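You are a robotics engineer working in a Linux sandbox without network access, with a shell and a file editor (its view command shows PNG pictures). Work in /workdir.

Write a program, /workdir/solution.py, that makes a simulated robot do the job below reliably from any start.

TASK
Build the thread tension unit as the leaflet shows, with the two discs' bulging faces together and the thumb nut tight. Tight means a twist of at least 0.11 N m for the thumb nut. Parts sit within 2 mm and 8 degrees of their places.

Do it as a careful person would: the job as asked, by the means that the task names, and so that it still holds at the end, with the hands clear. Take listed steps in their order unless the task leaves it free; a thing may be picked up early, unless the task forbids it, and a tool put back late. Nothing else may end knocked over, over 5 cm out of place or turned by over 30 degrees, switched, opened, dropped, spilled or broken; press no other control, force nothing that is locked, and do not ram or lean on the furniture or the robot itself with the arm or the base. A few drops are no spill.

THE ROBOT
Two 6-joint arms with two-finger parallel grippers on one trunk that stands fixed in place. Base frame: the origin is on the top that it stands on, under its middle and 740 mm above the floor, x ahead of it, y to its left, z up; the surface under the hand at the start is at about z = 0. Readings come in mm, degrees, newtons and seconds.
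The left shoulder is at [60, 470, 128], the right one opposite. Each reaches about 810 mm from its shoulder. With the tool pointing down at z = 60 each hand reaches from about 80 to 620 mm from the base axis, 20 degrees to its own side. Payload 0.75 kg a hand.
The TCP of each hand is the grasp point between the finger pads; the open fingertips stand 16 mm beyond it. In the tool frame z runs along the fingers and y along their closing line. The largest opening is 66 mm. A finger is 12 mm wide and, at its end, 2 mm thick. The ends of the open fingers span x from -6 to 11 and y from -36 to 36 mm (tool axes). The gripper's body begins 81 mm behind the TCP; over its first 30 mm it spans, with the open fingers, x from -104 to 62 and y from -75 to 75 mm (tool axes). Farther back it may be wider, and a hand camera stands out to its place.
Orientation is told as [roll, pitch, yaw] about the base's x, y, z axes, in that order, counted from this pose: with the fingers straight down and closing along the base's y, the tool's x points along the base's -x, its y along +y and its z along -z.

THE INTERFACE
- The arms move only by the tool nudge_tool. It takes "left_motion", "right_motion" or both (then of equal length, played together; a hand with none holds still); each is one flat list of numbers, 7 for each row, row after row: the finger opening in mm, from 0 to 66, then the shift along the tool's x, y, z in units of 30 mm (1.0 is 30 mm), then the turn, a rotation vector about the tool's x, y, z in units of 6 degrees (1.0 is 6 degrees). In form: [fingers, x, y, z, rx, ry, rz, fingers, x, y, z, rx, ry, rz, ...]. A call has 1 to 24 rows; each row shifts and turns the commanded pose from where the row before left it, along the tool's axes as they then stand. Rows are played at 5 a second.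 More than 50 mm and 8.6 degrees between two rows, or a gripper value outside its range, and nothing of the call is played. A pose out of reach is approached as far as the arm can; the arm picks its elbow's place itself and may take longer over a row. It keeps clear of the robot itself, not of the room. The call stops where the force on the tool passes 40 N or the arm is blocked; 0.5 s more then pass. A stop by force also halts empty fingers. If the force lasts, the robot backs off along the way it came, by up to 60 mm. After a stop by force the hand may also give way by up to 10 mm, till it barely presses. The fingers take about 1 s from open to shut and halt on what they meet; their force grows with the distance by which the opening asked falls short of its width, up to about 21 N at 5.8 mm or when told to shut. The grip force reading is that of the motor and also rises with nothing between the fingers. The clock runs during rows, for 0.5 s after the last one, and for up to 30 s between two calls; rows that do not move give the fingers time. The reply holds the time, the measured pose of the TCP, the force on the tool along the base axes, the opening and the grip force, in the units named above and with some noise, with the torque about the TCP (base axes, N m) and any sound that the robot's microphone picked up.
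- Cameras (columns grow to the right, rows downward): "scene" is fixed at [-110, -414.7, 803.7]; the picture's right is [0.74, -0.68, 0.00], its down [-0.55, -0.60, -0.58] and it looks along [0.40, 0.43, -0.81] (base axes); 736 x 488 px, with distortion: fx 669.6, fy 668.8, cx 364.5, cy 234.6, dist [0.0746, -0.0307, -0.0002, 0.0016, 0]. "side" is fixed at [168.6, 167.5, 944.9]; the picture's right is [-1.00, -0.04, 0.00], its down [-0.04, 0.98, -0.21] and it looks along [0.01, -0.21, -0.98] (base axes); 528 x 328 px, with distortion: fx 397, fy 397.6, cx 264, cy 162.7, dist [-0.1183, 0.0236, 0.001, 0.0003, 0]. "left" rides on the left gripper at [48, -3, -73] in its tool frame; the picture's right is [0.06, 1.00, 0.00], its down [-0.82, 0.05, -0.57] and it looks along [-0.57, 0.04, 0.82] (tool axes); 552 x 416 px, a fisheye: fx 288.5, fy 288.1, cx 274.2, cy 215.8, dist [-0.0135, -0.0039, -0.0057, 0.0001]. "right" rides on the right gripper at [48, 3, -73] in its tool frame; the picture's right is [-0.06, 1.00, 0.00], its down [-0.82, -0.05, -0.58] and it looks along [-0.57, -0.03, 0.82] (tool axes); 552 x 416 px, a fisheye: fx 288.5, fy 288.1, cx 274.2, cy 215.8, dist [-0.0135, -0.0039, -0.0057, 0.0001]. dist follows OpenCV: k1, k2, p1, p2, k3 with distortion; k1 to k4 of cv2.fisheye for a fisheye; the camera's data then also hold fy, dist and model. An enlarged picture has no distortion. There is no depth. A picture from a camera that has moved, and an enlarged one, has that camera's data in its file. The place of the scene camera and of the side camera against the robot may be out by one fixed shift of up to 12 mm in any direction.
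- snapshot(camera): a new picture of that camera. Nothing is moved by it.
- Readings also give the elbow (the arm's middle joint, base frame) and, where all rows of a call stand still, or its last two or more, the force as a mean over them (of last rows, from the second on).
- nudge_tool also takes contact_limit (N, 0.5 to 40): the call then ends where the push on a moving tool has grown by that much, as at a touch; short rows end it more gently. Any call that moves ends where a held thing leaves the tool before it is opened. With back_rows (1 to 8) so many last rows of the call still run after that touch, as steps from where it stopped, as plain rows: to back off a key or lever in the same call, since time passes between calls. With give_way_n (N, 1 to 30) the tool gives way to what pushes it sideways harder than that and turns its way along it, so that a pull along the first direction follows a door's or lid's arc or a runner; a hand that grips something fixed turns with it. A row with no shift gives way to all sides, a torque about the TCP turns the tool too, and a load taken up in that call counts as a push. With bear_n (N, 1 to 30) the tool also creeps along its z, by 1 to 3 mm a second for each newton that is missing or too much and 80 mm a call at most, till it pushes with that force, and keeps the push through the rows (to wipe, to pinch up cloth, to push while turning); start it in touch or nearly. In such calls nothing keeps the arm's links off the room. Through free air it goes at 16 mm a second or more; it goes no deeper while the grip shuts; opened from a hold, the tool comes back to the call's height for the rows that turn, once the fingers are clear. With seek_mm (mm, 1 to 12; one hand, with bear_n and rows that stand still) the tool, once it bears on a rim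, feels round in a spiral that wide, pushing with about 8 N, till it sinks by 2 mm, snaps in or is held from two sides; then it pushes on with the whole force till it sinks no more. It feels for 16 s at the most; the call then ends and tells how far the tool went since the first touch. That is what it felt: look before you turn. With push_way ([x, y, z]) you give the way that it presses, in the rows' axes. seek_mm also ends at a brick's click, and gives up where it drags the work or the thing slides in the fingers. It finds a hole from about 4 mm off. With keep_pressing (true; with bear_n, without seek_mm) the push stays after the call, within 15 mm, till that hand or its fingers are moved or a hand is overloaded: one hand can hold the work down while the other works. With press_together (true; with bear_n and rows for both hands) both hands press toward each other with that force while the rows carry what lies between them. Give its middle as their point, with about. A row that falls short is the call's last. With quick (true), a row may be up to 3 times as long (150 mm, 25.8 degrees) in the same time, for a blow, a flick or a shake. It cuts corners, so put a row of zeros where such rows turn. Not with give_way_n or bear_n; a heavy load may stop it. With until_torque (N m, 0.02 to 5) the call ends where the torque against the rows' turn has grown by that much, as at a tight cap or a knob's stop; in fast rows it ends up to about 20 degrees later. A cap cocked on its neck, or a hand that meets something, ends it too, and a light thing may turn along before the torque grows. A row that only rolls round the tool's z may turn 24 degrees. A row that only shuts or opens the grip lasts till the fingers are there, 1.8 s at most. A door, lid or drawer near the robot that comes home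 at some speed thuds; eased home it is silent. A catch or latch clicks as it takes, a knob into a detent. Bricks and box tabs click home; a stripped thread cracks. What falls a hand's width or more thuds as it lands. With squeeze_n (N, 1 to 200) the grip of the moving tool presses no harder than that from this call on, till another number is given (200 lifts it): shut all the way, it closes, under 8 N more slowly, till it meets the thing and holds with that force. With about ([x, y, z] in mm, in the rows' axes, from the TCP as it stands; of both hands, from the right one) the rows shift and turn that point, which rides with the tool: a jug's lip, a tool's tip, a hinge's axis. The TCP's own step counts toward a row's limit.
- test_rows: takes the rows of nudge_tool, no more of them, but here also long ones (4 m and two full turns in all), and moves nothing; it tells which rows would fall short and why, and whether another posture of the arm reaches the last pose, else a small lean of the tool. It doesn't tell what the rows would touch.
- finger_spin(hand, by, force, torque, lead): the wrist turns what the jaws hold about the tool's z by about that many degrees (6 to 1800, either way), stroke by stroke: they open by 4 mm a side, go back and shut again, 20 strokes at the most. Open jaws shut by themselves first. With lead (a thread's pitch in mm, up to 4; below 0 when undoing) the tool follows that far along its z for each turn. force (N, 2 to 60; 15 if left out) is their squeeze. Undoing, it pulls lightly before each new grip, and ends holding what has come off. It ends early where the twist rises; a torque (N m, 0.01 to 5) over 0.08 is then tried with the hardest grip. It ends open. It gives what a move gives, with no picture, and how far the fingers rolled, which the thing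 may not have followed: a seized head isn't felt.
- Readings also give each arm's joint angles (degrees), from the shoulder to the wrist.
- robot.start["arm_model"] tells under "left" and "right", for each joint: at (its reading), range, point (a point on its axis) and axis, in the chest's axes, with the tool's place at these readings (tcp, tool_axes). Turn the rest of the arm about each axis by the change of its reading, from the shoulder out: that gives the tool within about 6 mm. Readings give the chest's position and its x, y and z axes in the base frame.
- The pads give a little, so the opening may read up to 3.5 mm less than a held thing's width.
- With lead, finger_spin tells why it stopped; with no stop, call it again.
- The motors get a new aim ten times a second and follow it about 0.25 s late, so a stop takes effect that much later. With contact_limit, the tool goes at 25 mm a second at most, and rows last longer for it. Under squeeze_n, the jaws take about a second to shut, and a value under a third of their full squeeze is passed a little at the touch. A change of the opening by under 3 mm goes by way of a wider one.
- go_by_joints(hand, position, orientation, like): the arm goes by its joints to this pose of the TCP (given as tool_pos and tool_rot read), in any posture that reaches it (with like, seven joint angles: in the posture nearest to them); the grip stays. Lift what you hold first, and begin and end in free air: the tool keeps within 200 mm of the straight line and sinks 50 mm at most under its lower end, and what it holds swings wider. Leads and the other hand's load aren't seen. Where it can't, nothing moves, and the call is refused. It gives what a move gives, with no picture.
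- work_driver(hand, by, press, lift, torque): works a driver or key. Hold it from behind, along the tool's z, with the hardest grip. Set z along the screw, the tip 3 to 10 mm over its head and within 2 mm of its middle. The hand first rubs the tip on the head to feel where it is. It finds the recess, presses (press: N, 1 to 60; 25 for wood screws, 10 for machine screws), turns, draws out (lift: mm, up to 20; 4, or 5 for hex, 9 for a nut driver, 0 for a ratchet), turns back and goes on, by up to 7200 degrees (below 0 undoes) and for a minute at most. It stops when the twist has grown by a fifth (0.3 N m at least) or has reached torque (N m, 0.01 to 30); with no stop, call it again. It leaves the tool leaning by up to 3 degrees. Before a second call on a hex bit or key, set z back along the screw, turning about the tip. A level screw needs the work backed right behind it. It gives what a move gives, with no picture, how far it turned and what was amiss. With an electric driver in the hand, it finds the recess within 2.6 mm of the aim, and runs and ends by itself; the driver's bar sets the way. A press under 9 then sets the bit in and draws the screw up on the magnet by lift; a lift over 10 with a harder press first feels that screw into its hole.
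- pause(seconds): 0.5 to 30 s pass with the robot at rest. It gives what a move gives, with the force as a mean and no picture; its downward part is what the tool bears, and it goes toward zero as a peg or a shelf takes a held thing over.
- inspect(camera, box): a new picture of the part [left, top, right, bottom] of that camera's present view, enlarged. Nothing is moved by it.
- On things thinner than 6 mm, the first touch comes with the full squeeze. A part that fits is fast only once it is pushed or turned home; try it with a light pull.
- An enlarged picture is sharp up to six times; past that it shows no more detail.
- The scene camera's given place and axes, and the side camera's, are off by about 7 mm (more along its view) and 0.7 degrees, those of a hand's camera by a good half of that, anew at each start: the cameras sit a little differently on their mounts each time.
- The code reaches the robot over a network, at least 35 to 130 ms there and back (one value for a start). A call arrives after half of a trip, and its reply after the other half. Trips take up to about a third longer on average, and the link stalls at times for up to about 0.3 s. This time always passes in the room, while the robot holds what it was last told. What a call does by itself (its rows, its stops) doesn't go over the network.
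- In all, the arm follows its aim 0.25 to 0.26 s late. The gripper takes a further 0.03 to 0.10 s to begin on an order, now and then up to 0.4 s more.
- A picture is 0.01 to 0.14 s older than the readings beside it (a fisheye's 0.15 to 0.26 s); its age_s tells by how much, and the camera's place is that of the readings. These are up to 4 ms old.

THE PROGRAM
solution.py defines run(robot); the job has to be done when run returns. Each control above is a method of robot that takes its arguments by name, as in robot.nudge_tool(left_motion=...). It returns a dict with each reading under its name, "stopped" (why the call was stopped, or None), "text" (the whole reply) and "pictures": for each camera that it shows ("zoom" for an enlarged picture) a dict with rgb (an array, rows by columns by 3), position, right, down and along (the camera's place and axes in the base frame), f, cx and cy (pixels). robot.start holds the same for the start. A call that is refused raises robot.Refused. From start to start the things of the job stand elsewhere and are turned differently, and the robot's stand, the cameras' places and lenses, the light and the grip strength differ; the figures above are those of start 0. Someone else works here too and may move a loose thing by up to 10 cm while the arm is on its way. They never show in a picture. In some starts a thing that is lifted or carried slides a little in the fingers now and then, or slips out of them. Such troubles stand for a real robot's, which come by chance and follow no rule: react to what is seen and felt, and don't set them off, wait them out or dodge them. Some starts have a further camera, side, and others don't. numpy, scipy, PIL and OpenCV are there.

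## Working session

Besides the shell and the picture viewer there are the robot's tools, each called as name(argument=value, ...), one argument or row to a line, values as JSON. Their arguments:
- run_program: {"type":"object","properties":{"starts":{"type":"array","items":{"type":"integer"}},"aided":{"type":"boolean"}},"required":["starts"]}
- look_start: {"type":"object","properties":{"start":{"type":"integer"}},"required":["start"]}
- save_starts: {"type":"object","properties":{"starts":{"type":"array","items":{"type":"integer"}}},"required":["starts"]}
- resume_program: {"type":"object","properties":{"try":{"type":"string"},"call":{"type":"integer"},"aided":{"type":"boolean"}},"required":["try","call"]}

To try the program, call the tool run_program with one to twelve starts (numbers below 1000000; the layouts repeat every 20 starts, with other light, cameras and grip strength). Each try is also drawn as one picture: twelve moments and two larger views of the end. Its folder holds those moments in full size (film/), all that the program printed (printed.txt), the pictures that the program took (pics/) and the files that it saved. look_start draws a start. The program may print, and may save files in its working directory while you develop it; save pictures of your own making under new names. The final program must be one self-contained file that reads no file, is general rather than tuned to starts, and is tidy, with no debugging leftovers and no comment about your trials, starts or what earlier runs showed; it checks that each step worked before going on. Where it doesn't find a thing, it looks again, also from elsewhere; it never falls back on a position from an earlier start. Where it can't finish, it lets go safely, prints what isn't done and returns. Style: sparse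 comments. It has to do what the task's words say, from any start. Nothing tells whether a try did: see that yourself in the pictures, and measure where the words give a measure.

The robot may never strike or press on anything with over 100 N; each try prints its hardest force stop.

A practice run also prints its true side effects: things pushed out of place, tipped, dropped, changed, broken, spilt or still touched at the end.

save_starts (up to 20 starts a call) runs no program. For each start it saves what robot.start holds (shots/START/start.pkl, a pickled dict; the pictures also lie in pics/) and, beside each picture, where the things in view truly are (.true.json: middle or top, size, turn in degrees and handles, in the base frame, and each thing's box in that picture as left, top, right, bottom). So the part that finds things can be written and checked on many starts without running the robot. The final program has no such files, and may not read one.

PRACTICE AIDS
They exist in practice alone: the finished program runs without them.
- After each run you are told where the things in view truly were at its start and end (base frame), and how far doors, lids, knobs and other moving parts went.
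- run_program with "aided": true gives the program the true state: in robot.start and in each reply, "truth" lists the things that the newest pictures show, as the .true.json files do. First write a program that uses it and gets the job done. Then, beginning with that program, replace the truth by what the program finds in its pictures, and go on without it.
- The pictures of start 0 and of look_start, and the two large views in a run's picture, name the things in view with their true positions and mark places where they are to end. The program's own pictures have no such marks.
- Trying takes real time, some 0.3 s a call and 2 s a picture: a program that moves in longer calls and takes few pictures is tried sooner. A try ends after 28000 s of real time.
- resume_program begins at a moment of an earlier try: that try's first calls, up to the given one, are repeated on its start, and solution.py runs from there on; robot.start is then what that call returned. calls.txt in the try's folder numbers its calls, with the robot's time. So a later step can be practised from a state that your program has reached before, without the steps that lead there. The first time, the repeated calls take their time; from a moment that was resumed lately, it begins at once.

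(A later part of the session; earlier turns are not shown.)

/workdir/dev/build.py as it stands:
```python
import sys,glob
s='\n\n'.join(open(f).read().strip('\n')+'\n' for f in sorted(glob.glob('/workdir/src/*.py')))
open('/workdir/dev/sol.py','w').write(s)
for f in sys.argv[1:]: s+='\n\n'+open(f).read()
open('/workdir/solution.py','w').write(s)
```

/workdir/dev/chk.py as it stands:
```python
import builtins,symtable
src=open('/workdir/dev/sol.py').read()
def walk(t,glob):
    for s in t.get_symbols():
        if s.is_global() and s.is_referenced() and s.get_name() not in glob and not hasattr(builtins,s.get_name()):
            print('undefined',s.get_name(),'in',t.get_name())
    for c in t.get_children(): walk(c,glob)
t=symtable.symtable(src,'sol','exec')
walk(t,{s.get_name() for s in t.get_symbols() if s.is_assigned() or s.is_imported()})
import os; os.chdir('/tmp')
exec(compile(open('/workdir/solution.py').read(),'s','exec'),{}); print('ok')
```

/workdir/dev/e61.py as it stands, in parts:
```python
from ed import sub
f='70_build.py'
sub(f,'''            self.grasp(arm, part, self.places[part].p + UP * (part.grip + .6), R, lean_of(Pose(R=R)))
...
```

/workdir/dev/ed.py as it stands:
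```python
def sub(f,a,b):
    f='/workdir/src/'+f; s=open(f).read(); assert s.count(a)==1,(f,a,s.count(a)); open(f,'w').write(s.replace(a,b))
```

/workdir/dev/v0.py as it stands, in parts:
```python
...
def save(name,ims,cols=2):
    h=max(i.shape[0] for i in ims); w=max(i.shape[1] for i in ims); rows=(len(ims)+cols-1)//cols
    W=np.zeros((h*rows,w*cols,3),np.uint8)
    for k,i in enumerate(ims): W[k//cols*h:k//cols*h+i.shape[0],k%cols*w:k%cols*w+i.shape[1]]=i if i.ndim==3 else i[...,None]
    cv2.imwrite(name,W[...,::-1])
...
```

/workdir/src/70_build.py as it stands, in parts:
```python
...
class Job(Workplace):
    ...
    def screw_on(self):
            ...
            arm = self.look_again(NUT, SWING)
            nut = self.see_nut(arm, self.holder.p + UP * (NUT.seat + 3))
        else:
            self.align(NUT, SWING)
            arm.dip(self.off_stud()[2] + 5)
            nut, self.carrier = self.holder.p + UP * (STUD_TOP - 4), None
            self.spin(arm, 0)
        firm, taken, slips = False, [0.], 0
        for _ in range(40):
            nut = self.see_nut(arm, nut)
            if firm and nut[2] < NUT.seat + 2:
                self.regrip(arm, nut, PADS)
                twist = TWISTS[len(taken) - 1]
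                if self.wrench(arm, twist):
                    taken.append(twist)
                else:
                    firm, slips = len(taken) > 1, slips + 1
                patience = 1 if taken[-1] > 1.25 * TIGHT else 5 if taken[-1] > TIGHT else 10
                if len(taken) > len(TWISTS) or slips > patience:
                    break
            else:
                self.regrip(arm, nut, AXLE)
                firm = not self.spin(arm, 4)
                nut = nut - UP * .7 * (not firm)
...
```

run_program(
  starts=[21,34,27,25],
)

```text
start 21: the program ran to its end; ended at 724 s after 419 calls; force stops 0; side effects: none; picture: runs/044_start21/film.png
truly, at the start (base frame, mm): tension disc middle [270.0, -125.0, 21.0], turned -90.0 degrees; tension disc middle [260.0, 195.0, 21.0], turned -90.0 degrees; spring cup middle [325.0, -50.0, 21.0], turned -90.0 degrees; beehive spring middle [404.0, 120.0, 20.0], turned 88.0 degrees; stop washer middle [370.0, -135.0, 20.0], turned -90.0 degrees; numbered dial middle [316.0, 190.0, 18.0], turned -23.0 degrees; thumb nut middle [469.0, -133.0, 18.0], turned 126.0 degrees; tension stud holder middle [320.0, 70.0, 51.0], turned -90.0 degrees; tension unit job board middle [345.0, 70.0, 13.0], turned -90.0 degrees; tension unit leaflet middle [617.0, 100.0, 133.0], turned -91.0 degrees
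truly, at the end (base frame, mm): tension disc middle [318.0, 72.0, 48.0], turned -83.0 degrees; tension disc middle [319.0, 72.0, 50.0], turned -83.0 degrees; spring cup middle [318.0, 72.0, 56.0], turned -72.0 degrees; beehive spring middle [319.0, 71.0, 63.0], turned 45.0 degrees; stop washer middle [319.0, 72.0, 73.0], turned -135.0 degrees; numbered dial middle [318.0, 72.0, 73.0], turned -44.0 degrees; thumb nut middle [319.0, 71.0, 86.0], turned 171.0 degrees; white mailer left inner wall middle [183.0, -666.0, 2.0], turned to 0.0 degrees (shut 90.0, open 0.0); white mailer left back ear middle [262.0, -731.0, 2.0], turned to 0.0 degrees (shut 90.0, open 0.0); white mailer left wall top middle [183.0, -695.0, 2.0], turned to 0.0 degrees (shut 90.0, open 0.0); white mailer left lid wing middle [343.0, -744.0, 2.0], turned to 0.0 degrees (shut 90.0, open 0.0); white mailer left outer wall middle [183.0, -725.0, 2.0], turned to -0.0 degrees (shut 90.0, open 0.0); white mailer left front ear middle [104.0, -732.0, 2.0], turned to -0.0 degrees (shut 90.0, open 0.0); white mailer lid middle [342.0, -835.0, 2.0], turned to -0.0 degrees (shut 90.0, open 0.0); white mailer back wall middle [263.0, -835.0, 2.0], turned to -0.0 degrees (shut 90.0, open 0.0); white mailer tuck flap middle [417.0, -835.0, 2.0], turned to -0.0 degrees (shut 90.0, open 0.0)
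truly, parts that move: white mailer left inner wall turns from 90 (shut) to 0 (open) degrees: 0 at the start, 0 to 0 on the way, 0 at the end; white mailer left wall top turns from 90 (shut) to 0 (open) degrees: 0 at the start, 0 to 0 on the way, 0 at the end; white mailer left back ear turns from 90 (shut) to 0 (open) degrees: 0 at the start, 0 to 0 on the way, 0 at the end; white mailer left lid wing turns from 90 (shut) to 0 (open) degrees: 0 at the start, 0 to 0 on the way, 0 at the end; white mailer left outer wall turns from 90 (shut) to 0 (open) degrees: -0 at the start, -0 to -0 on the way, -0 at the end; white mailer lid turns from 90 (shut) to 0 (open) degrees: -0 at the start, -0 to -0 on the way, -0 at the end; white mailer back wall turns from 90 (shut) to 0 (open) degrees: -0 at the start, -0 to -0 on the way, -0 at the end; white mailer tuck flap turns from 90 (shut) to 0 (open) degrees: -0 at the start, -0 to -0 on the way, -0 at the end
~R. ~R. ~the upper disc is not in the fingers. ~R. ~the thumb nut is not where it was seen. The unit is built, and the thumb nut took a twist of 0.160 N m. left 0 pics 148 t 724 real 1255

start 34: the program ran to its end; ended at 669 s after 392 calls; force stops 0; side effects: none; picture: runs/044_start34/film.png
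truly, at the start (base frame, mm): tension disc middle [270.0, -125.0, 21.0], turned -90.0 degrees; tension disc middle [260.0, 195.0, 21.0], turned -90.0 degrees; spring cup middle [325.0, -50.0, 21.0], turned -90.0 degrees; beehive spring middle [229.0, 71.0, 20.0], turned 169.0 degrees; stop washer middle [370.0, -135.0, 20.0], turned -90.0 degrees; numbered dial middle [200.0, 144.0, 18.0], turned 140.0 degrees; thumb nut middle [426.0, -70.0, 18.0], turned 64.0 degrees; tension stud holder middle [320.0, 70.0, 51.0], turned -90.0 degrees; tension unit job board middle [345.0, 70.0, 13.0], turned -90.0 degrees; tension unit leaflet middle [609.0, 134.0, 133.0], turned -90.0 degrees
truly, at the end (base frame, mm): tension disc middle [317.0, 70.0, 48.0], turned -85.0 degrees; tension disc middle [318.0, 70.0, 50.0], turned -46.0 degrees; spring cup middle [318.0, 70.0, 56.0], turned -75.0 degrees; beehive spring middle [319.0, 70.0, 63.0], turned 180.0 degrees; stop washer middle [318.0, 70.0, 73.0], turned -140.0 degrees; numbered dial middle [318.0, 71.0, 73.0], turned 134.0 degrees; thumb nut middle [318.0, 70.0, 86.0], turned 108.0 degrees; white mailer left inner wall middle [183.0, -666.0, 2.0], turned to 0.0 degrees (shut 90.0, open 0.0); white mailer left back ear middle [262.0, -731.0, 2.0], turned to 0.0 degrees (shut 90.0, open 0.0); white mailer left wall top middle [183.0, -695.0, 2.0], turned to 0.0 degrees (shut 90.0, open 0.0); white mailer left lid wing middle [343.0, -744.0, 2.0], turned to 0.0 degrees (shut 90.0, open 0.0); white mailer left outer wall middle [183.0, -725.0, 2.0], turned to -0.0 degrees (shut 90.0, open 0.0); white mailer left front ear middle [104.0, -732.0, 2.0], turned to -0.0 degrees (shut 90.0, open 0.0); white mailer lid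 middle [342.0, -835.0, 2.0], turned to -0.0 degrees (shut 90.0, open 0.0); white mailer back wall middle [263.0, -835.0, 2.0], turned to -0.0 degrees (shut 90.0, open 0.0); white mailer tuck flap middle [417.0, -835.0, 2.0], turned to -0.0 degrees (shut 90.0, open 0.0)
truly, parts that move: white mailer left inner wall turns from 90 (shut) to 0 (open) degrees: 0 at the start, 0 to 0 on the way, 0 at the end; white mailer left wall top turns from 90 (shut) to 0 (open) degrees: 0 at the start, 0 to 0 on the way, 0 at the end; white mailer left back ear turns from 90 (shut) to 0 (open) degrees: 0 at the start, 0 to 0 on the way, 0 at the end; white mailer left lid wing turns from 90 (shut) to 0 (open) degrees: 0 at the start, 0 to 0 on the way, 0 at the end; white mailer left outer wall turns from 90 (shut) to 0 (open) degrees: -0 at the start, -0 to -0 on the way, -0 at the end; white mailer lid turns from 90 (shut) to 0 (open) degrees: -0 at the start, -0 to -0 on the way, -0 at the end; white mailer back wall turns from 90 (shut) to 0 (open) degrees: -0 at the start, -0 to -0 on the way, -0 at the end; white mailer tuck flap turns from 90 (shut) to 0 (open) degrees: -0 at the start, -0 to -0 on the way, -0 at the end
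~R. ~R. ~the upper disc is not in the fingers. ~the left arm was stopped (the held thing left the tool). ~the upper disc is not in the fingers. ~R. The unit is built, and the thumb nut took a twist of 0.140 N m. left 0 pics 147 t 669 real 1233

start 27: the program ran to its end; ended at 689 s after 771 calls; force stops 0; side effects: none; picture: runs/044_start27/film.png
truly, at the start (base frame, mm): tension disc middle [270.0, -125.0, 21.0], turned -90.0 degrees; tension disc middle [260.0, 195.0, 21.0], turned -90.0 degrees; spring cup middle [325.0, -50.0, 21.0], turned -90.0 degrees; beehive spring middle [162.0, 229.0, 7.0], turned 100.0 degrees; stop washer middle [370.0, -135.0, 20.0], turned -90.0 degrees; numbered dial middle [430.0, -24.0, 18.0], turned -92.0 degrees; thumb nut middle [145.0, 0.0, 7.0], turned 63.0 degrees; tension stud holder middle [320.0, 70.0, 51.0], turned -90.0 degrees; tension unit job board middle [345.0, 70.0, 13.0], turned -90.0 degrees; tension unit leaflet middle [619.0, 60.0, 133.0], turned -89.0 degrees
truly, at the end (base frame, mm): tension disc middle [320.0, 70.0, 48.0], turned -157.0 degrees; tension disc middle [510.0, 166.0, 2.0], turned -34.0 degrees; spring cup middle [325.0, -50.0, 21.0], turned -90.0 degrees; beehive spring middle [162.0, 229.0, 7.0], turned 100.0 degrees; stop washer middle [370.0, -135.0, 20.0], turned -90.0 degrees; numbered dial middle [430.0, -24.0, 18.0], turned -92.0 degrees; thumb nut middle [145.0, 0.0, 7.0], turned 63.0 degrees; white mailer left inner wall middle [183.0, -666.0, 2.0], turned to 0.0 degrees (shut 90.0, open 0.0); white mailer left wall top middle [183.0, -695.0, 2.0], turned to 0.0 degrees (shut 90.0, open 0.0); white mailer left back ear middle [262.0,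 -731.0, 2.0], turned to 0.0 degrees (shut 90.0, open 0.0); white mailer left lid wing middle [343.0, -744.0, 2.0], turned to 0.0 degrees (shut 90.0, open 0.0); white mailer left outer wall middle [183.0, -725.0, 2.0], turned to -0.0 degrees (shut 90.0, open 0.0); white mailer left front ear middle [104.0, -732.0, 2.0], turned to -0.0 degrees (shut 90.0, open 0.0); white mailer lid middle [342.0, -835.0, 2.0], turned to -0.0 degrees (shut 90.0, open 0.0); white mailer back wall middle [263.0, -835.0, 2.0], turned to -0.0 degrees (shut 90.0, open 0.0); white mailer tuck flap middle [417.0, -835.0, 2.0], turned to -0.0 degrees (shut 90.0, open 0.0)
truly, parts that move: white mailer left inner wall turns from 90 (shut) to 0 (open) degrees: 0 at the start, 0 to 0 on the way, 0 at the end; white mailer left wall top turns from 90 (shut) to 0 (open) degrees: 0 at the start, 0 to 0 on the way, 0 at the end; white mailer left back ear turns from 90 (shut) to 0 (open) degrees: 0 at the start, 0 to 0 on the way, 0 at the end; white mailer left lid wing turns from 90 (shut) to 0 (open) degrees: 0 at the start, 0 to 0 on the way, 0 at the end; white mailer left outer wall turns from 90 (shut) to 0 (open) degrees: -0 at the start, -0 to -0 on the way, -0 at the end; white mailer lid turns from 90 (shut) to 0 (open) degrees: -0 at the start, -0 to -0 on the way, -0 at the end; white mailer back wall turns from 90 (shut) to 0 (open) degrees: -0 at the start, -0 to -0 on the way, -0 at the end; white mailer tuck flap turns from 90 (shut) to 0 (open) degrees: -0 at the start, -0 to -0 on the way, -0 at the end
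~R. ~R. ~the left arm was stopped (the held thing left the tool). ~the upper disc is not where it was seen. ~the upper disc is not where it was seen. ~the upper disc is not where it was seen. ~the upper disc is not where it was seen. ~the upper disc is not where it was seen. Stopped, as the upper disc is not where it was seen. Not done: fitting the upper disc, fitting the spring cup, fitting the spring, fitting the stop washer, fitting the dial, fitting the thumb nut. left 6 pics 618 t 689 real 1489

start 25: the program ran to its end; ended at 588 s after 329 calls; force stops 0; side effects: none; picture: runs/044_start25/film.png
truly, at the start (base frame, mm): tension disc middle [220.0, -175.0, 21.0], turned -90.0 degrees; tension disc middle [210.0, 145.0, 21.0], turned -90.0 degrees; spring cup middle [275.0, -100.0, 21.0], turned -90.0 degrees; beehive spring middle [368.0, 8.0, 20.0], turned -154.0 degrees; stop washer middle [320.0, -185.0, 20.0], turned -90.0 degrees; numbered dial middle [403.0, 111.0, 18.0], turned 1.0 degrees; thumb nut middle [221.0, 216.0, 18.0], turned -156.0 degrees; tension stud holder middle [270.0, 20.0, 51.0], turned -90.0 degrees; tension unit job board middle [295.0, 20.0, 13.0], turned -90.0 degrees; tension unit leaflet middle [571.0, 18.0, 133.0], turned -90.0 degrees
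truly, at the end (base frame, mm): tension disc middle [270.0, 21.0, 48.0], turned -81.0 degrees; tension disc middle [270.0, 20.0, 50.0], turned -92.0 degrees; spring cup middle [270.0, 21.0, 56.0], turned -85.0 degrees; beehive spring middle [269.0, 21.0, 63.0], turned -178.0 degrees; numbered dial middle [270.0, 21.0, 73.0], turned 22.0 degrees; thumb nut middle [270.0, 21.0, 86.0], turned -84.0 degrees; white mailer left inner wall middle [133.0, -716.0, 2.0], turned to 0.0 degrees (shut 90.0, open 0.0); white mailer left lid wing middle [293.0, -794.0, 2.0], turned to 0.0 degrees (shut 90.0, open 0.0); white mailer left back ear middle [212.0, -782.0, 2.0], turned to 0.0 degrees (shut 90.0, open 0.0); white mailer left wall top middle [133.0, -745.0, 2.0], turned to 0.0 degrees (shut 90.0, open 0.0); white mailer left outer wall middle [133.0, -775.0, 2.0], turned to -0.0 degrees (shut 90.0, open 0.0)
truly, parts that move: white mailer left inner wall turns from 90 (shut) to 0 (open) degrees: 0 at the start, 0 to 0 on the way, 0 at the end; white mailer left lid wing turns from 90 (shut) to 0 (open) degrees: 0 at the start, 0 to 0 on the way, 0 at the end; white mailer left back ear turns from 90 (shut) to 0 (open) degrees: 0 at the start, 0 to 0 on the way, 0 at the end; white mailer left outer wall turns from 90 (shut) to 0 (open) degrees: -0 at the start, -0 to -0 on the way, -0 at the end; white mailer left wall top turns from 90 (shut) to 0 (open) degrees: 0 at the start, 0 to 0 on the way, 0 at the end
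~R. ~R. ~R. The unit is built, and the thumb nut took a twist of 0.115 N m. left 0 pics 103 t 588 real 1059
```

```bash
cd /workdir; grep -E "wrench|spin free False|STOP.*torque" runs/044_start25/trace.txt | cut -c1-150 | tail -24; grep -h "wrench" runs/03[789]_*/trace.txt | awk '{print $2,$3}' | sort | uniq -c; python3 dev/build.py && python3 dev/chk.py && cp solution.py dev/sol_045.py && awk 'length>120' solution.py | wc -l && wc -l solution.py
```

```text
    STOP nudge_tool stopped in row 15 (left hand): the torque grew by the amount asked; the commanded pose is now the measured one
   spin free False wrist 125
    STOP nudge_tool stopped in row 12 (left hand): the torque grew by the amount asked; the commanded pose is now the measured one
   wrench 0.1 True
   wrench 0.115 False
   wrench 0.115 False
   wrench 0.115 False
   wrench 0.115 False
   wrench 0.115 False
   wrench 0.115 False
    STOP nudge_tool stopped in row 3 (left hand): the torque grew by the amount asked; the commanded pose is now the measured one
   wrench 0.115 True
     28 0.1 True
      6 0.115 False
     28 0.115 True
     13 0.13 False
     26 0.13 True
      8 0.14 False
     26 0.14 True
      8 0.15 False
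     39 0.15 True
      6 0.16 False
     16 0.16 True
ok
0
1757 solution.py
```

```bash
cd /workdir && grep -h -B1 "wrench .* True" runs/03[789]_*/trace.txt runs/04*/trace.txt | grep -v "^--" | paste - - | sed -E 's/.*in row ([0-9]+).*wrench ([0-9.]+).*/\2 \1/' | sort -k1,1n -k2,2n | awk '{a[$1]=a[$1]" "$2} END{for(k in a) print k":"a[k]}' | sort -n; grep -A400 "spin free False" runs/044_start25/trace.txt | grep -E "   nut|wrench|land" | cut -c1-60 | tail -22; cd dev && cat > e62.py <<'E'
from ed import sub
f='70_build.py'
sub(f,'''                    taken.append(twist)
''','''                    taken, slips = taken + [twist], 0
''')
sub(f,'for _ in range(40):','for _ in range(50):')
E
python3 e62.py; cd .. && python3 dev/build.py && python3 dev/chk.py && cp solution.py dev/sol_045.py
```

```text
TEXT: stops stops stops stops stops stops stops stops stops stops stops
0.1: 3 3 3 3 3 3 3 3 3 3 3 3 3 3 3 3 3 3 3 3 3 4 4 4 4 4 5 6 6 7 7 7 7 8 12
0.115: 3 3 3 3 3 3 3 3 3 3 3 3 3 3 4 4 4 4 4 5 5 6 6 7 7 7 7 8 8 8 9 9 10 10 11
0.13: 3 3 3 3 3 3 3 3 3 3 3 3 3 4 4 4 4 5 5 6 7 7 7 7 7 8 8 8 9 10 12 12
0.14: 3 3 3 3 3 3 3 3 3 3 4 4 4 4 4 5 5 6 6 6 6 7 7 7 8 8 9 10 10 11 12 12
0.15: 3 3 3 3 3 3 3 3 3 3 3 3 3 3 3 4 4 4 4 4 4 4 5 5 5 6 6 6 7 7 7 8 8 8 9 9 10 10 10 10 11 11 12 12 12 12 12
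0.16: 3 3 3 3 3 3 3 3 4 5 5 5 8 8 9 9 10 12 12
    land [-0.86 -0.47  1.02]
    land [ 0.66  0.61 -0.38]
   wrench 0.115 False
   nut [ 2.17 -0.26 79.81] true [] holder []
    land [ 0.98  0.01 -1.06]
    land [-0.14 -1.38  1.94]
    land [ 0.67 -0.69  2.04]
    land [ 0.38  0.51 -0.36]
   wrench 0.115 False
   nut [ 1.74 -0.21 79.86] true [] holder []
    land [-0.22 -1.71  0.89]
    land [ 0.79 -0.82  0.19]
    land [-0.4  -0.31 -0.11]
   wrench 0.115 False
   nut [ 1.82 -0.2  79.79] true [] holder []
    land [0.23 0.87 0.36]
    land [-0.28 -0.42  0.46]
   wrench 0.115 False
   nut [ 2.06 -0.54 79.8 ] true [] holder []
    land [-0.34 -1.49  1.06]
    land [0.38 0.3  0.76]
   wrench 0.115 True
ok
```

run_program(
  starts=[160,161,162,163,164,165,166,167,172,174],
)

```text
start 160: the program ran to its end; ended at 488 s after 259 calls; force stops 0; side effects: none; picture: runs/045_start160/film.png
truly, at the start (base frame, mm): tension disc middle [170.0, -175.0, 21.0], turned -90.0 degrees; tension disc middle [160.0, 145.0, 21.0], turned -90.0 degrees; spring cup middle [225.0, -100.0, 21.0], turned -90.0 degrees; beehive spring middle [74.0, 76.0, 9.0], turned -148.0 degrees; stop washer middle [270.0, -185.0, 20.0], turned -90.0 degrees; numbered dial middle [299.0, 223.0, 18.0], turned 26.0 degrees; thumb nut middle [314.0, 161.0, 18.0], turned 36.0 degrees; tension unit leaflet middle [515.0, 20.0, 133.0], turned -90.0 degrees; tension stud holder middle [220.0, 20.0, 51.0], turned -90.0 degrees; tension unit job board middle [245.0, 20.0, 13.0], turned -90.0 degrees
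truly, at the end (base frame, mm): tension disc middle [218.0, 21.0, 48.0], turned -96.0 degrees; tension disc middle [218.0, 21.0, 50.0], turned -88.0 degrees; spring cup middle [218.0, 21.0, 56.0], turned -81.0 degrees; beehive spring middle [218.0, 21.0, 63.0], turned 115.0 degrees; stop washer middle [218.0, 21.0, 73.0], turned -89.0 degrees; numbered dial middle [218.0, 21.0, 73.0], turned -15.0 degrees; thumb nut middle [218.0, 21.0, 86.0], turned 131.0 degrees; white mailer left lid wing middle [243.0, -794.0, 2.0], turned to 0.0 degrees (shut 90.0, open 0.0); white mailer left inner wall middle [83.0, -716.0, 2.0], turned to 0.0 degrees (shut 90.0, open 0.0); white mailer left back ear middle [162.0, -782.0, 2.0], turned to 0.0 degrees (shut 90.0, open 0.0); white mailer left wall top middle [83.0, -745.0, 2.0], turned to 0.0 degrees (shut 90.0, open 0.0)
truly, parts that move: white mailer left lid wing turns from 90 (shut) to 0 (open) degrees: 0 at the start, 0 to 0 on the way, 0 at the end; white mailer left inner wall turns from 90 (shut) to 0 (open) degrees: 0 at the start, 0 to 0 on the way, 0 at the end; white mailer left back ear turns from 90 (shut) to 0 (open) degrees: 0 at the start, 0 to 0 on the way, 0 at the end; white mailer left wall top turns from 90 (shut) to 0 (open) degrees: 0 at the start, 0 to 0 on the way, 0 at the end
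The unit is built, and the thumb nut took a twist of 0.130 N m.

start 161: the program ran to its end; ended at 557 s after 302 calls; force stops 0; side effects: none; picture: runs/045_start161/film.png
truly, at the start (base frame, mm): tension disc middle [270.0, -125.0, 21.0], turned -90.0 degrees; tension disc middle [260.0, 195.0, 21.0], turned -90.0 degrees; spring cup middle [325.0, -50.0, 21.0], turned -90.0 degrees; beehive spring middle [404.0, 120.0, 20.0], turned 88.0 degrees; stop washer middle [370.0, -135.0, 20.0], turned -90.0 degrees; numbered dial middle [316.0, 190.0, 18.0], turned -23.0 degrees; thumb nut middle [469.0, -133.0, 18.0], turned 126.0 degrees; tension stud holder middle [320.0, 70.0, 51.0], turned -90.0 degrees; tension unit job board middle [345.0, 70.0, 13.0], turned -90.0 degrees; tension unit leaflet middle [617.0, 100.0, 133.0], turned -91.0 degrees
truly, at the end (base frame, mm): tension disc middle [307.0, 68.0, 48.0], turned -96.0 degrees; tension disc middle [307.0, 68.0, 50.0], turned -128.0 degrees; spring cup middle [307.0, 68.0, 56.0], turned -86.0 degrees; numbered dial middle [307.0, 67.0, 73.0], turned -57.0 degrees; thumb nut middle [307.0, 68.0, 86.0], turned 89.0 degrees; white mailer left inner wall middle [183.0, -666.0, 2.0], turned to 0.0 degrees (shut 90.0, open 0.0); white mailer left back ear middle [262.0, -731.0, 2.0], turned to 0.0 degrees (shut 90.0, open 0.0); white mailer left lid wing middle [343.0, -744.0, 2.0], turned to 0.0 degrees (shut 90.0, open 0.0); white mailer left wall top middle [183.0, -695.0, 2.0], turned to 0.0 degrees (shut 90.0, open 0.0); white mailer left outer wall middle [183.0, -725.0, 2.0], turned to -0.0 degrees (shut 90.0, open 0.0); white mailer left front ear middle [104.0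, -732.0, 2.0], turned to -0.0 degrees (shut 90.0, open 0.0); white mailer lid middle [342.0, -835.0, 2.0], turned to -0.0 degrees (shut 90.0, open 0.0); white mailer back wall middle [263.0, -835.0, 2.0], turned to -0.0 degrees (shut 90.0, open 0.0); white mailer tuck flap middle [417.0, -835.0, 2.0], turned to -0.0 degrees (shut 90.0, open 0.0); tension stud holder middle [307.0, 68.0, 51.0], turned -104.0 degrees; white mailer middle [183.0, -835.0, 2.0], turned -90.0 degrees
truly, parts that move: white mailer left inner wall turns from 90 (shut) to 0 (open) degrees: 0 at the start, 0 to 0 on the way, 0 at the end; white mailer left wall top turns from 90 (shut) to 0 (open) degrees: 0 at the start, 0 to 0 on the way, 0 at the end; white mailer left back ear turns from 90 (shut) to 0 (open) degrees: 0 at the start, 0 to 0 on the way, 0 at the end; white mailer left lid wing turns from 90 (shut) to 0 (open) degrees: 0 at the start, 0 to 0 on the way, 0 at the end; white mailer left outer wall turns from 90 (shut) to 0 (open) degrees: -0 at the start, -0 to -0 on the way, -0 at the end; white mailer lid turns from 90 (shut) to 0 (open) degrees: -0 at the start, -0 to -0 on the way, -0 at the end; white mailer back wall turns from 90 (shut) to 0 (open) degrees: -0 at the start, -0 to -0 on the way, -0 at the end; white mailer tuck flap turns from 90 (shut) to 0 (open) degrees: -0 at the start, -0 to -0 on the way, -0 at the end
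The unit is built, and the thumb nut took a twist of 0.130 N m.

start 162: the program ran to its end; ended at 427 s after 259 calls; force stops 0; side effects: none; picture: runs/045_start162/film.png
truly, at the start (base frame, mm): tension disc middle [170.0, -125.0, 21.0], turned -90.0 degrees; tension disc middle [160.0, 195.0, 21.0], turned -90.0 degrees; spring cup middle [225.0, -50.0, 21.0], turned -90.0 degrees; beehive spring middle [315.0, -11.0, 20.0], turned -160.0 degrees; stop washer middle [270.0, -135.0, 20.0], turned -90.0 degrees; numbered dial middle [226.0, 349.0, 18.0], turned -76.0 degrees; thumb nut middle [286.0, 193.0, 18.0], turned -171.0 degrees; tension stud holder middle [220.0, 70.0, 51.0], turned -90.0 degrees; tension unit leaflet middle [512.0, 33.0, 133.0], turned -91.0 degrees; tension unit job board middle [245.0, 70.0, 13.0], turned -90.0 degrees
truly, at the end (base frame, mm): tension disc middle [221.0, 73.0, 48.0], turned -91.0 degrees; tension disc middle [221.0, 72.0, 50.0], turned -85.0 degrees; spring cup middle [221.0, 72.0, 56.0], turned -86.0 degrees; beehive spring middle [221.0, 72.0, 63.0], turned -175.0 degrees; stop washer middle [220.0, 73.0, 73.0], turned -80.0 degrees; numbered dial middle [220.0, 72.0, 73.0], turned -111.0 degrees; thumb nut middle [220.0, 72.0, 86.0], turned -70.0 degrees; white mailer left lid wing middle [243.0, -744.0, 2.0], turned to 0.0 degrees (shut 90.0, open 0.0); white mailer left back ear middle [162.0, -732.0, 2.0], turned to 0.0 degrees (shut 90.0, open 0.0); white mailer left inner wall middle [83.0, -666.0, 2.0], turned to 0.0 degrees (shut 90.0, open 0.0); white mailer left wall top middle [83.0, -695.0, 2.0], turned to 0.0 degrees (shut 90.0, open 0.0); white mailer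 tuck flap middle [317.0, -835.0, 2.0], turned to -0.0 degrees (shut 90.0, open 0.0); white mailer left outer wall middle [83.0, -725.0, 2.0], turned to -0.0 degrees (shut 90.0, open 0.0)
truly, parts that move: white mailer tuck flap turns from 90 (shut) to 0 (open) degrees: -0 at the start, -0 to -0 on the way, -0 at the end; white mailer left lid wing turns from 90 (shut) to 0 (open) degrees: 0 at the start, 0 to 0 on the way, 0 at the end; white mailer left back ear turns from 90 (shut) to 0 (open) degrees: 0 at the start, 0 to 0 on the way, 0 at the end; white mailer left inner wall turns from 90 (shut) to 0 (open) degrees: 0 at the start, 0 to 0 on the way, 0 at the end; white mailer left outer wall turns from 90 (shut) to 0 (open) degrees: -0 at the start, -0 to -0 on the way, -0 at the end; white mailer left wall top turns from 90 (shut) to 0 (open) degrees: 0 at the start, 0 to 0 on the way, 0 at the end
The unit is built, and the thumb nut took a twist of 0.150 N m.

start 163: the program ran to its end; ended at 508 s after 287 calls; force stops 0; side effects: none; picture: runs/045_start163/film.png
truly, at the start (base frame, mm): tension disc middle [220.0, -225.0, 21.0], turned -90.0 degrees; tension disc middle [210.0, 95.0, 21.0], turned -90.0 degrees; spring cup middle [275.0, -150.0, 21.0], turned -90.0 degrees; beehive spring middle [164.0, -23.0, 20.0], turned 127.0 degrees; stop washer middle [320.0, -235.0, 20.0], turned -90.0 degrees; numbered dial middle [355.0, -58.0, 18.0], turned -131.0 degrees; thumb nut middle [361.0, -141.0, 18.0], turned -52.0 degrees
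truly, at the end (base frame, mm): tension disc middle [274.0, -37.0, 48.0], turned -91.0 degrees; tension disc middle [274.0, -36.0, 50.0], turned -102.0 degrees; spring cup middle [274.0, -36.0, 56.0], turned -92.0 degrees; beehive spring middle [274.0, -36.0, 63.0], turned 114.0 degrees; stop washer middle [274.0, -37.0, 73.0], turned -82.0 degrees; numbered dial middle [274.0, -37.0, 73.0], turned -109.0 degrees; thumb nut middle [274.0, -37.0, 86.0], turned 29.0 degrees; white mailer left inner wall middle [133.0, -766.0, 2.0], turned to 0.0 degrees (shut 90.0, open 0.0); white mailer left wall top middle [133.0, -795.0, 2.0], turned to 0.0 degrees (shut 90.0, open 0.0); white mailer left lid wing middle [293.0, -844.0, 2.0], turned to 0.0 degrees (shut 90.0, open 0.0); white mailer left back ear middle [212.0, -832.0, 2.0], turned to 0.0 degrees (shut 90.0, open 0.0)
truly, parts that move: white mailer left inner wall turns from 90 (shut) to 0 (open) degrees: 0 at the start, 0 to 0 on the way, 0 at the end; white mailer left lid wing turns from 90 (shut) to 0 (open) degrees: 0 at the start, 0 to 0 on the way, 0 at the end; white mailer left wall top turns from 90 (shut) to 0 (open) degrees: 0 at the start, 0 to 0 on the way, 0 at the end; white mailer left back ear turns from 90 (shut) to 0 (open) degrees: 0 at the start, 0 to 0 on the way, 0 at the end
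The unit is built, and the thumb nut took a twist of 0.160 N m.

start 164: the program ran to its end; ended at 487 s after 317 calls; force stops 0; side effects: none; picture: runs/045_start164/film.png
truly, at the start (base frame, mm): tension disc middle [220.0, -125.0, 21.0], turned -90.0 degrees; tension disc middle [210.0, 195.0, 21.0], turned -90.0 degrees; spring cup middle [275.0, -50.0, 21.0], turned -90.0 degrees; beehive spring middle [208.0, 87.0, 20.0], turned 156.0 degrees; stop washer middle [320.0, -135.0, 20.0], turned -90.0 degrees; numbered dial middle [280.0, 227.0, 18.0], turned 6.0 degrees; thumb nut middle [395.0, 179.0, 18.0], turned 51.0 degrees; tension stud holder middle [270.0, 70.0, 51.0], turned -90.0 degrees; tension unit job board middle [295.0, 70.0, 13.0], turned -90.0 degrees; tension unit leaflet middle [562.0, 81.0, 133.0], turned -90.0 degrees
truly, at the end (base frame, mm): tension disc middle [275.0, 79.0, 48.0], turned -69.0 degrees; tension disc middle [276.0, 78.0, 50.0], turned -83.0 degrees; spring cup middle [276.0, 79.0, 56.0], turned -67.0 degrees; beehive spring middle [276.0, 79.0, 63.0], turned 106.0 degrees; stop washer middle [276.0, 79.0, 73.0], turned -70.0 degrees; numbered dial middle [275.0, 78.0, 73.0], turned -1.0 degrees; thumb nut middle [276.0, 79.0, 86.0], turned -154.0 degrees; white mailer left inner wall middle [133.0, -666.0, 2.0], turned to 0.0 degrees (shut 90.0, open 0.0); white mailer left lid wing middle [293.0, -744.0, 2.0], turned to 0.0 degrees (shut 90.0, open 0.0); white mailer left back ear middle [212.0, -731.0, 2.0], turned to 0.0 degrees (shut 90.0, open 0.0); white mailer left wall top middle [133.0, -695.0, 2.0], turned to 0.0 degrees (shut 90.0, open 0.0); white mailer left outer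 wall middle [133.0, -725.0, 2.0], turned to -0.0 degrees (shut 90.0, open 0.0); tension stud holder middle [276.0, 79.0, 51.0], turned -79.0 degrees; white mailer lid middle [292.0, -835.0, 2.0], turned to -0.0 degrees (shut 90.0, open 0.0); white mailer tuck flap middle [367.0, -835.0, 2.0], turned to -0.0 degrees (shut 90.0, open 0.0)
truly, parts that move: white mailer left lid wing turns from 90 (shut) to 0 (open) degrees: 0 at the start, 0 to 0 on the way, 0 at the end; white mailer tuck flap turns from 90 (shut) to 0 (open) degrees: -0 at the start, -0 to -0 on the way, -0 at the end; white mailer lid turns from 90 (shut) to 0 (open) degrees: -0 at the start, -0 to -0 on the way, -0 at the end; white mailer left inner wall turns from 90 (shut) to 0 (open) degrees: 0 at the start, 0 to 0 on the way, 0 at the end; white mailer left back ear turns from 90 (shut) to 0 (open) degrees: 0 at the start, 0 to 0 on the way, 0 at the end; white mailer left wall top turns from 90 (shut) to 0 (open) degrees: 0 at the start, 0 to 0 on the way, 0 at the end; white mailer left outer wall turns from 90 (shut) to 0 (open) degrees: -0 at the start, -0 to -0 on the way, -0 at the end
The unit is built, and the thumb nut took a twist of 0.160 N m.

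start 165: the program ran to its end; ended at 433 s after 259 calls; force stops 0; side effects: none; picture: runs/045_start165/film.png
truly, at the start (base frame, mm): tension disc middle [220.0, -175.0, 21.0], turned -90.0 degrees; tension disc middle [210.0, 145.0, 21.0], turned -90.0 degrees; spring cup middle [275.0, -100.0, 21.0], turned -90.0 degrees; beehive spring middle [368.0, 8.0, 20.0], turned -154.0 degrees; stop washer middle [320.0, -185.0, 20.0], turned -90.0 degrees; numbered dial middle [403.0, 111.0, 18.0], turned 1.0 degrees; thumb nut middle [221.0, 216.0, 18.0], turned -156.0 degrees; tension stud holder middle [270.0, 20.0, 51.0], turned -90.0 degrees; tension unit job board middle [295.0, 20.0, 13.0], turned -90.0 degrees; tension unit leaflet middle [571.0, 18.0, 133.0], turned -90.0 degrees
truly, at the end (base frame, mm): tension disc middle [274.0, 25.0, 48.0], turned -75.0 degrees; tension disc middle [274.0, 25.0, 50.0], turned -89.0 degrees; spring cup middle [273.0, 24.0, 56.0], turned -78.0 degrees; numbered dial middle [274.0, 25.0, 73.0], turned 32.0 degrees; thumb nut middle [273.0, 25.0, 86.0], turned -86.0 degrees; white mailer left inner wall middle [133.0, -716.0, 2.0], turned to 0.0 degrees (shut 90.0, open 0.0); white mailer left lid wing middle [293.0, -794.0, 2.0], turned to 0.0 degrees (shut 90.0, open 0.0); white mailer left back ear middle [212.0, -782.0, 2.0], turned to 0.0 degrees (shut 90.0, open 0.0); white mailer left wall top middle [133.0, -745.0, 2.0], turned to 0.0 degrees (shut 90.0, open 0.0); white mailer left outer wall middle [133.0, -775.0, 2.0], turned to -0.0 degrees (shut 90.0, open 0.0)
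truly, parts that move: white mailer left inner wall turns from 90 (shut) to 0 (open) degrees: 0 at the start, 0 to 0 on the way, 0 at the end; white mailer left lid wing turns from 90 (shut) to 0 (open) degrees: 0 at the start, 0 to 0 on the way, 0 at the end; white mailer left wall top turns from 90 (shut) to 0 (open) degrees: 0 at the start, 0 to 0 on the way, 0 at the end; white mailer left outer wall turns from 90 (shut) to 0 (open) degrees: -0 at the start, -0 to -0 on the way, -0 at the end; white mailer left back ear turns from 90 (shut) to 0 (open) degrees: 0 at the start, 0 to 0 on the way, 0 at the end
The unit is built, and the thumb nut took a twist of 0.160 N m.

start 166: the program ran to its end; ended at 501 s after 283 calls; force stops 0; side effects: none; picture: runs/045_start166/film.png
truly, at the start (base frame, mm): tension disc middle [170.0, -175.0, 21.0], turned -90.0 degrees; tension disc middle [160.0, 145.0, 21.0], turned -90.0 degrees; spring cup middle [225.0, -100.0, 21.0], turned -90.0 degrees; beehive spring middle [255.0, 284.0, 20.0], turned -128.0 degrees; stop washer middle [270.0, -185.0, 20.0], turned -90.0 degrees; numbered dial middle [290.0, 182.0, 18.0], turned 135.0 degrees; thumb nut middle [177.0, 239.0, 18.0], turned -104.0 degrees; tension unit leaflet middle [515.0, 20.0, 133.0], turned -90.0 degrees; tension stud holder middle [220.0, 20.0, 51.0], turned -90.0 degrees; tension unit job board middle [245.0, 20.0, 13.0], turned -90.0 degrees
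truly, at the end (base frame, mm): tension disc middle [221.0, 25.0, 48.0], turned -93.0 degrees; tension disc middle [221.0, 26.0, 50.0], turned -82.0 degrees; spring cup middle [221.0, 26.0, 56.0], turned -78.0 degrees; beehive spring middle [221.0, 26.0, 63.0], turned -150.0 degrees; numbered dial middle [221.0, 25.0, 73.0], turned 106.0 degrees; thumb nut middle [221.0, 26.0, 86.0], turned -4.0 degrees; white mailer left lid wing middle [243.0, -794.0, 2.0], turned to 0.0 degrees (shut 90.0, open 0.0); white mailer left inner wall middle [83.0, -716.0, 2.0], turned to 0.0 degrees (shut 90.0, open 0.0); white mailer left back ear middle [162.0, -782.0, 2.0], turned to 0.0 degrees (shut 90.0, open 0.0); white mailer left wall top middle [83.0, -745.0, 2.0], turned to 0.0 degrees (shut 90.0, open 0.0)
truly, parts that move: white mailer left lid wing turns from 90 (shut) to 0 (open) degrees: 0 at the start, 0 to 0 on the way, 0 at the end; white mailer left inner wall turns from 90 (shut) to 0 (open) degrees: 0 at the start, 0 to 0 on the way, 0 at the end; white mailer left wall top turns from 90 (shut) to 0 (open) degrees: 0 at the start, 0 to 0 on the way, 0 at the end; white mailer left back ear turns from 90 (shut) to 0 (open) degrees: 0 at the start, 0 to 0 on the way, 0 at the end
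The unit is built, and the thumb nut took a twist of 0.160 N m.

start 167: the program ran to its end; ended at 523 s after 321 calls; force stops 0; side effects: none; picture: runs/045_start167/film.png
truly, at the start (base frame, mm): tension disc middle [270.0, -125.0, 21.0], turned -90.0 degrees; tension disc middle [260.0, 195.0, 21.0], turned -90.0 degrees; spring cup middle [325.0, -50.0, 21.0], turned -90.0 degrees; beehive spring middle [162.0, 229.0, 7.0], turned 100.0 degrees; stop washer middle [370.0, -135.0, 20.0], turned -90.0 degrees; numbered dial middle [430.0, -24.0, 18.0], turned -92.0 degrees; thumb nut middle [145.0, 0.0, 7.0], turned 63.0 degrees; tension stud holder middle [320.0, 70.0, 51.0], turned -90.0 degrees; tension unit job board middle [345.0, 70.0, 13.0], turned -90.0 degrees; tension unit leaflet middle [619.0, 59.0, 133.0], turned -89.0 degrees
truly, at the end (base frame, mm): tension disc middle [318.0, 70.0, 48.0], turned -87.0 degrees; tension disc middle [318.0, 71.0, 50.0], turned -91.0 degrees; spring cup middle [318.0, 70.0, 56.0], turned -91.0 degrees; beehive spring middle [318.0, 70.0, 63.0], turned -143.0 degrees; stop washer middle [318.0, 70.0, 73.0], turned -79.0 degrees; numbered dial middle [318.0, 70.0, 73.0], turned -83.0 degrees; thumb nut middle [318.0, 70.0, 86.0], turned -173.0 degrees; white mailer left inner wall middle [183.0, -666.0, 2.0], turned to 0.0 degrees (shut 90.0, open 0.0); white mailer left wall top middle [183.0, -695.0, 2.0], turned to 0.0 degrees (shut 90.0, open 0.0); white mailer left back ear middle [262.0, -732.0, 2.0], turned to 0.0 degrees (shut 90.0, open 0.0); white mailer left lid wing middle [343.0, -744.0, 2.0], turned to 0.0 degrees (shut 90.0, open 0.0); white mailer left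 outer wall middle [183.0, -725.0, 2.0], turned to -0.0 degrees (shut 90.0, open 0.0); white mailer left front ear middle [103.0, -732.0, 2.0], turned to -0.0 degrees (shut 90.0, open 0.0); white mailer lid middle [342.0, -835.0, 2.0], turned to -0.0 degrees (shut 90.0, open 0.0); white mailer back wall middle [263.0, -835.0, 2.0], turned to -0.0 degrees (shut 90.0, open 0.0)
truly, parts that move: white mailer left inner wall turns from 90 (shut) to 0 (open) degrees: 0 at the start, 0 to 0 on the way, 0 at the end; white mailer left wall top turns from 90 (shut) to 0 (open) degrees: 0 at the start, 0 to 0 on the way, 0 at the end; white mailer left back ear turns from 90 (shut) to 0 (open) degrees: 0 at the start, 0 to 0 on the way, 0 at the end; white mailer left lid wing turns from 90 (shut) to 0 (open) degrees: 0 at the start, 0 to 0 on the way, 0 at the end; white mailer left outer wall turns from 90 (shut) to 0 (open) degrees: -0 at the start, -0 to -0 on the way, -0 at the end; white mailer lid turns from 90 (shut) to 0 (open) degrees: -0 at the start, -0 to -0 on the way, -0 at the end; white mailer back wall turns from 90 (shut) to 0 (open) degrees: -0 at the start, -0 to -0 on the way, -0 at the end; white mailer tuck flap turns from 90 (shut) to 0 (open) degrees: -0 at the start, -0 to -0 on the way, -0 at the end
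The unit is built, and the thumb nut took a twist of 0.160 N m.

start 172: the program ran to its end; ended at 592 s after 341 calls; force stops 0; side effects: none; picture: runs/045_start172/film.png
truly, at the start (base frame, mm): tension disc middle [170.0, -125.0, 21.0], turned -90.0 degrees; tension disc middle [160.0, 195.0, 21.0], turned -90.0 degrees; spring cup middle [225.0, -50.0, 21.0], turned -90.0 degrees; beehive spring middle [59.0, 144.0, 9.0], turned -69.0 degrees; stop washer middle [270.0, -135.0, 20.0], turned -90.0 degrees; numbered dial middle [368.0, -17.0, 18.0], turned 4.0 degrees; thumb nut middle [292.0, -181.0, 18.0], turned 25.0 degrees; tension stud holder middle [220.0, 70.0, 51.0], turned -90.0 degrees; tension unit job board middle [245.0, 70.0, 13.0], turned -90.0 degrees; tension unit leaflet middle [517.0, 76.0, 133.0], turned -88.0 degrees
truly, at the end (base frame, mm): tension disc middle [218.0, 73.0, 48.0], turned -93.0 degrees; tension disc middle [218.0, 73.0, 50.0], turned -85.0 degrees; spring cup middle [218.0, 73.0, 56.0], turned -86.0 degrees; beehive spring middle [218.0, 72.0, 63.0], turned 37.0 degrees; stop washer middle [218.0, 73.0, 73.0], turned -106.0 degrees; numbered dial middle [219.0, 73.0, 73.0], turned 70.0 degrees; thumb nut middle [218.0, 73.0, 86.0], turned 139.0 degrees; white mailer left lid wing middle [243.0, -744.0, 2.0], turned to 0.0 degrees (shut 90.0, open 0.0); white mailer left back ear middle [162.0, -732.0, 2.0], turned to 0.0 degrees (shut 90.0, open 0.0); white mailer left inner wall middle [83.0, -666.0, 2.0], turned to 0.0 degrees (shut 90.0, open 0.0); white mailer left wall top middle [83.0, -695.0, 2.0], turned to 0.0 degrees (shut 90.0, open 0.0); white mailer tuck flap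 middle [317.0, -835.0, 2.0], turned to -0.0 degrees (shut 90.0, open 0.0); white mailer left outer wall middle [83.0, -725.0, 2.0], turned to -0.0 degrees (shut 90.0, open 0.0); white mailer lid middle [242.0, -835.0, 2.0], turned to -0.0 degrees (shut 90.0, open 0.0)
truly, parts that move: white mailer left lid wing turns from 90 (shut) to 0 (open) degrees: 0 at the start, 0 to 0 on the way, 0 at the end; white mailer left back ear turns from 90 (shut) to 0 (open) degrees: 0 at the start, 0 to 0 on the way, 0 at the end; white mailer left inner wall turns from 90 (shut) to 0 (open) degrees: 0 at the start, 0 to 0 on the way, 0 at the end; white mailer left wall top turns from 90 (shut) to 0 (open) degrees: 0 at the start, 0 to 0 on the way, 0 at the end; white mailer left outer wall turns from 90 (shut) to 0 (open) degrees: -0 at the start, -0 to -0 on the way, -0 at the end; white mailer tuck flap turns from 90 (shut) to 0 (open) degrees: -0 at the start, -0 to -0 on the way, -0 at the end; white mailer lid turns from 90 (shut) to 0 (open) degrees: -0 at the start, -0 to -0 on the way, -0 at the end
Once more, as the thumb nut is not where it was seen.
The unit is built, and the thumb nut took a twist of 0.115 N m.

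start 174: the program ran to its end; ended at 572 s after 324 calls; force stops 0; side effects: none; picture: runs/045_start174/film.png
truly, at the start (base frame, mm): tension disc middle [270.0, -125.0, 21.0], turned -90.0 degrees; tension disc middle [260.0, 195.0, 21.0], turned -90.0 degrees; spring cup middle [325.0, -50.0, 21.0], turned -90.0 degrees; beehive spring middle [229.0, 71.0, 20.0], turned 169.0 degrees; stop washer middle [370.0, -135.0, 20.0], turned -90.0 degrees; numbered dial middle [200.0, 144.0, 18.0], turned 140.0 degrees; thumb nut middle [426.0, -70.0, 18.0], turned 64.0 degrees; tension stud holder middle [320.0, 70.0, 51.0], turned -90.0 degrees; tension unit job board middle [345.0, 70.0, 13.0], turned -90.0 degrees; tension unit leaflet middle [609.0, 134.0, 133.0], turned -90.0 degrees
truly, at the end (base frame, mm): tension disc middle [322.0, 73.0, 48.0], turned -82.0 degrees; tension disc middle [322.0, 72.0, 50.0], turned -85.0 degrees; spring cup middle [322.0, 73.0, 56.0], turned -83.0 degrees; beehive spring middle [322.0, 72.0, 63.0], turned -176.0 degrees; stop washer middle [322.0, 72.0, 73.0], turned -69.0 degrees; numbered dial middle [322.0, 72.0, 73.0], turned 144.0 degrees; thumb nut middle [322.0, 72.0, 86.0], turned 53.0 degrees; white mailer left inner wall middle [183.0, -666.0, 2.0], turned to 0.0 degrees (shut 90.0, open 0.0); white mailer left wall top middle [183.0, -695.0, 2.0], turned to 0.0 degrees (shut 90.0, open 0.0); white mailer left back ear middle [262.0, -731.0, 2.0], turned to 0.0 degrees (shut 90.0, open 0.0); white mailer left lid wing middle [343.0, -744.0, 2.0], turned to 0.0 degrees (shut 90.0, open 0.0); white mailer left outer wall middle [183.0, -725.0, 2.0], turned to -0.0 degrees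 (shut 90.0, open 0.0); white mailer left front ear middle [104.0, -732.0, 2.0], turned to -0.0 degrees (shut 90.0, open 0.0); white mailer lid middle [342.0, -835.0, 2.0], turned to -0.0 degrees (shut 90.0, open 0.0); white mailer back wall middle [263.0, -835.0, 2.0], turned to -0.0 degrees (shut 90.0, open 0.0); white mailer tuck flap middle [417.0, -835.0, 2.0], turned to -0.0 degrees (shut 90.0, open 0.0)
truly, parts that move: white mailer left inner wall turns from 90 (shut) to 0 (open) degrees: 0 at the start, 0 to 0 on the way, 0 at the end; white mailer left wall top turns from 90 (shut) to 0 (open) degrees: 0 at the start, 0 to 0 on the way, 0 at the end; white mailer left back ear turns from 90 (shut) to 0 (open) degrees: 0 at the start, 0 to 0 on the way, 0 at the end; white mailer left lid wing turns from 90 (shut) to 0 (open) degrees: 0 at the start, 0 to 0 on the way, 0 at the end; white mailer left outer wall turns from 90 (shut) to 0 (open) degrees: -0 at the start, -0 to -0 on the way, -0 at the end; white mailer left front ear turns from 90 (shut) to 0 (open) degrees: -0 at the start, -0 to -0 on the way, -0 at the end; white mailer lid turns from 90 (shut) to 0 (open) degrees: -0 at the start, -0 to -0 on the way, -0 at the end; white mailer back wall turns from 90 (shut) to 0 (open) degrees: -0 at the start, -0 to -0 on the way, -0 at the end
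The unit is built, and the thumb nut took a twist of 0.160 N m.
```

```bash
cd /workdir; ls runs/045_start161 runs/045_start161/film; ls runs/045_start161/pics | tail -3; python3 - <<'E'
import glob
from PIL import Image
out=Image.new('RGB',(1500,600))
for i,s in enumerate((160,161,162,163,164,165,166,167,172,174)):
    f=sorted(glob.glob(f'/workdir/runs/045_start{s}/pics/*zoom*.png'),key=lambda p:int(p.split('/')[-1].split('_')[0]))[-1]
    out.paste(Image.open(f).convert('RGB').resize((300,300)),(i%5*300,i//5*300))
out.save('/workdir/v/a.png')
E
```

```text
runs/045_start161:
calls.txt
film
film.png
pics
printed.txt
solution.py

runs/045_start161/film:
00_0s.png
01_17s.png
02_48s.png
03_73s.png
04_98s.png
05_128s.png
06_176s.png
07_220s.png
08_283s.png
09_353s.png
10_462s.png
11_557s.png
329_zoom.png
335_zoom.json
335_zoom.png
```

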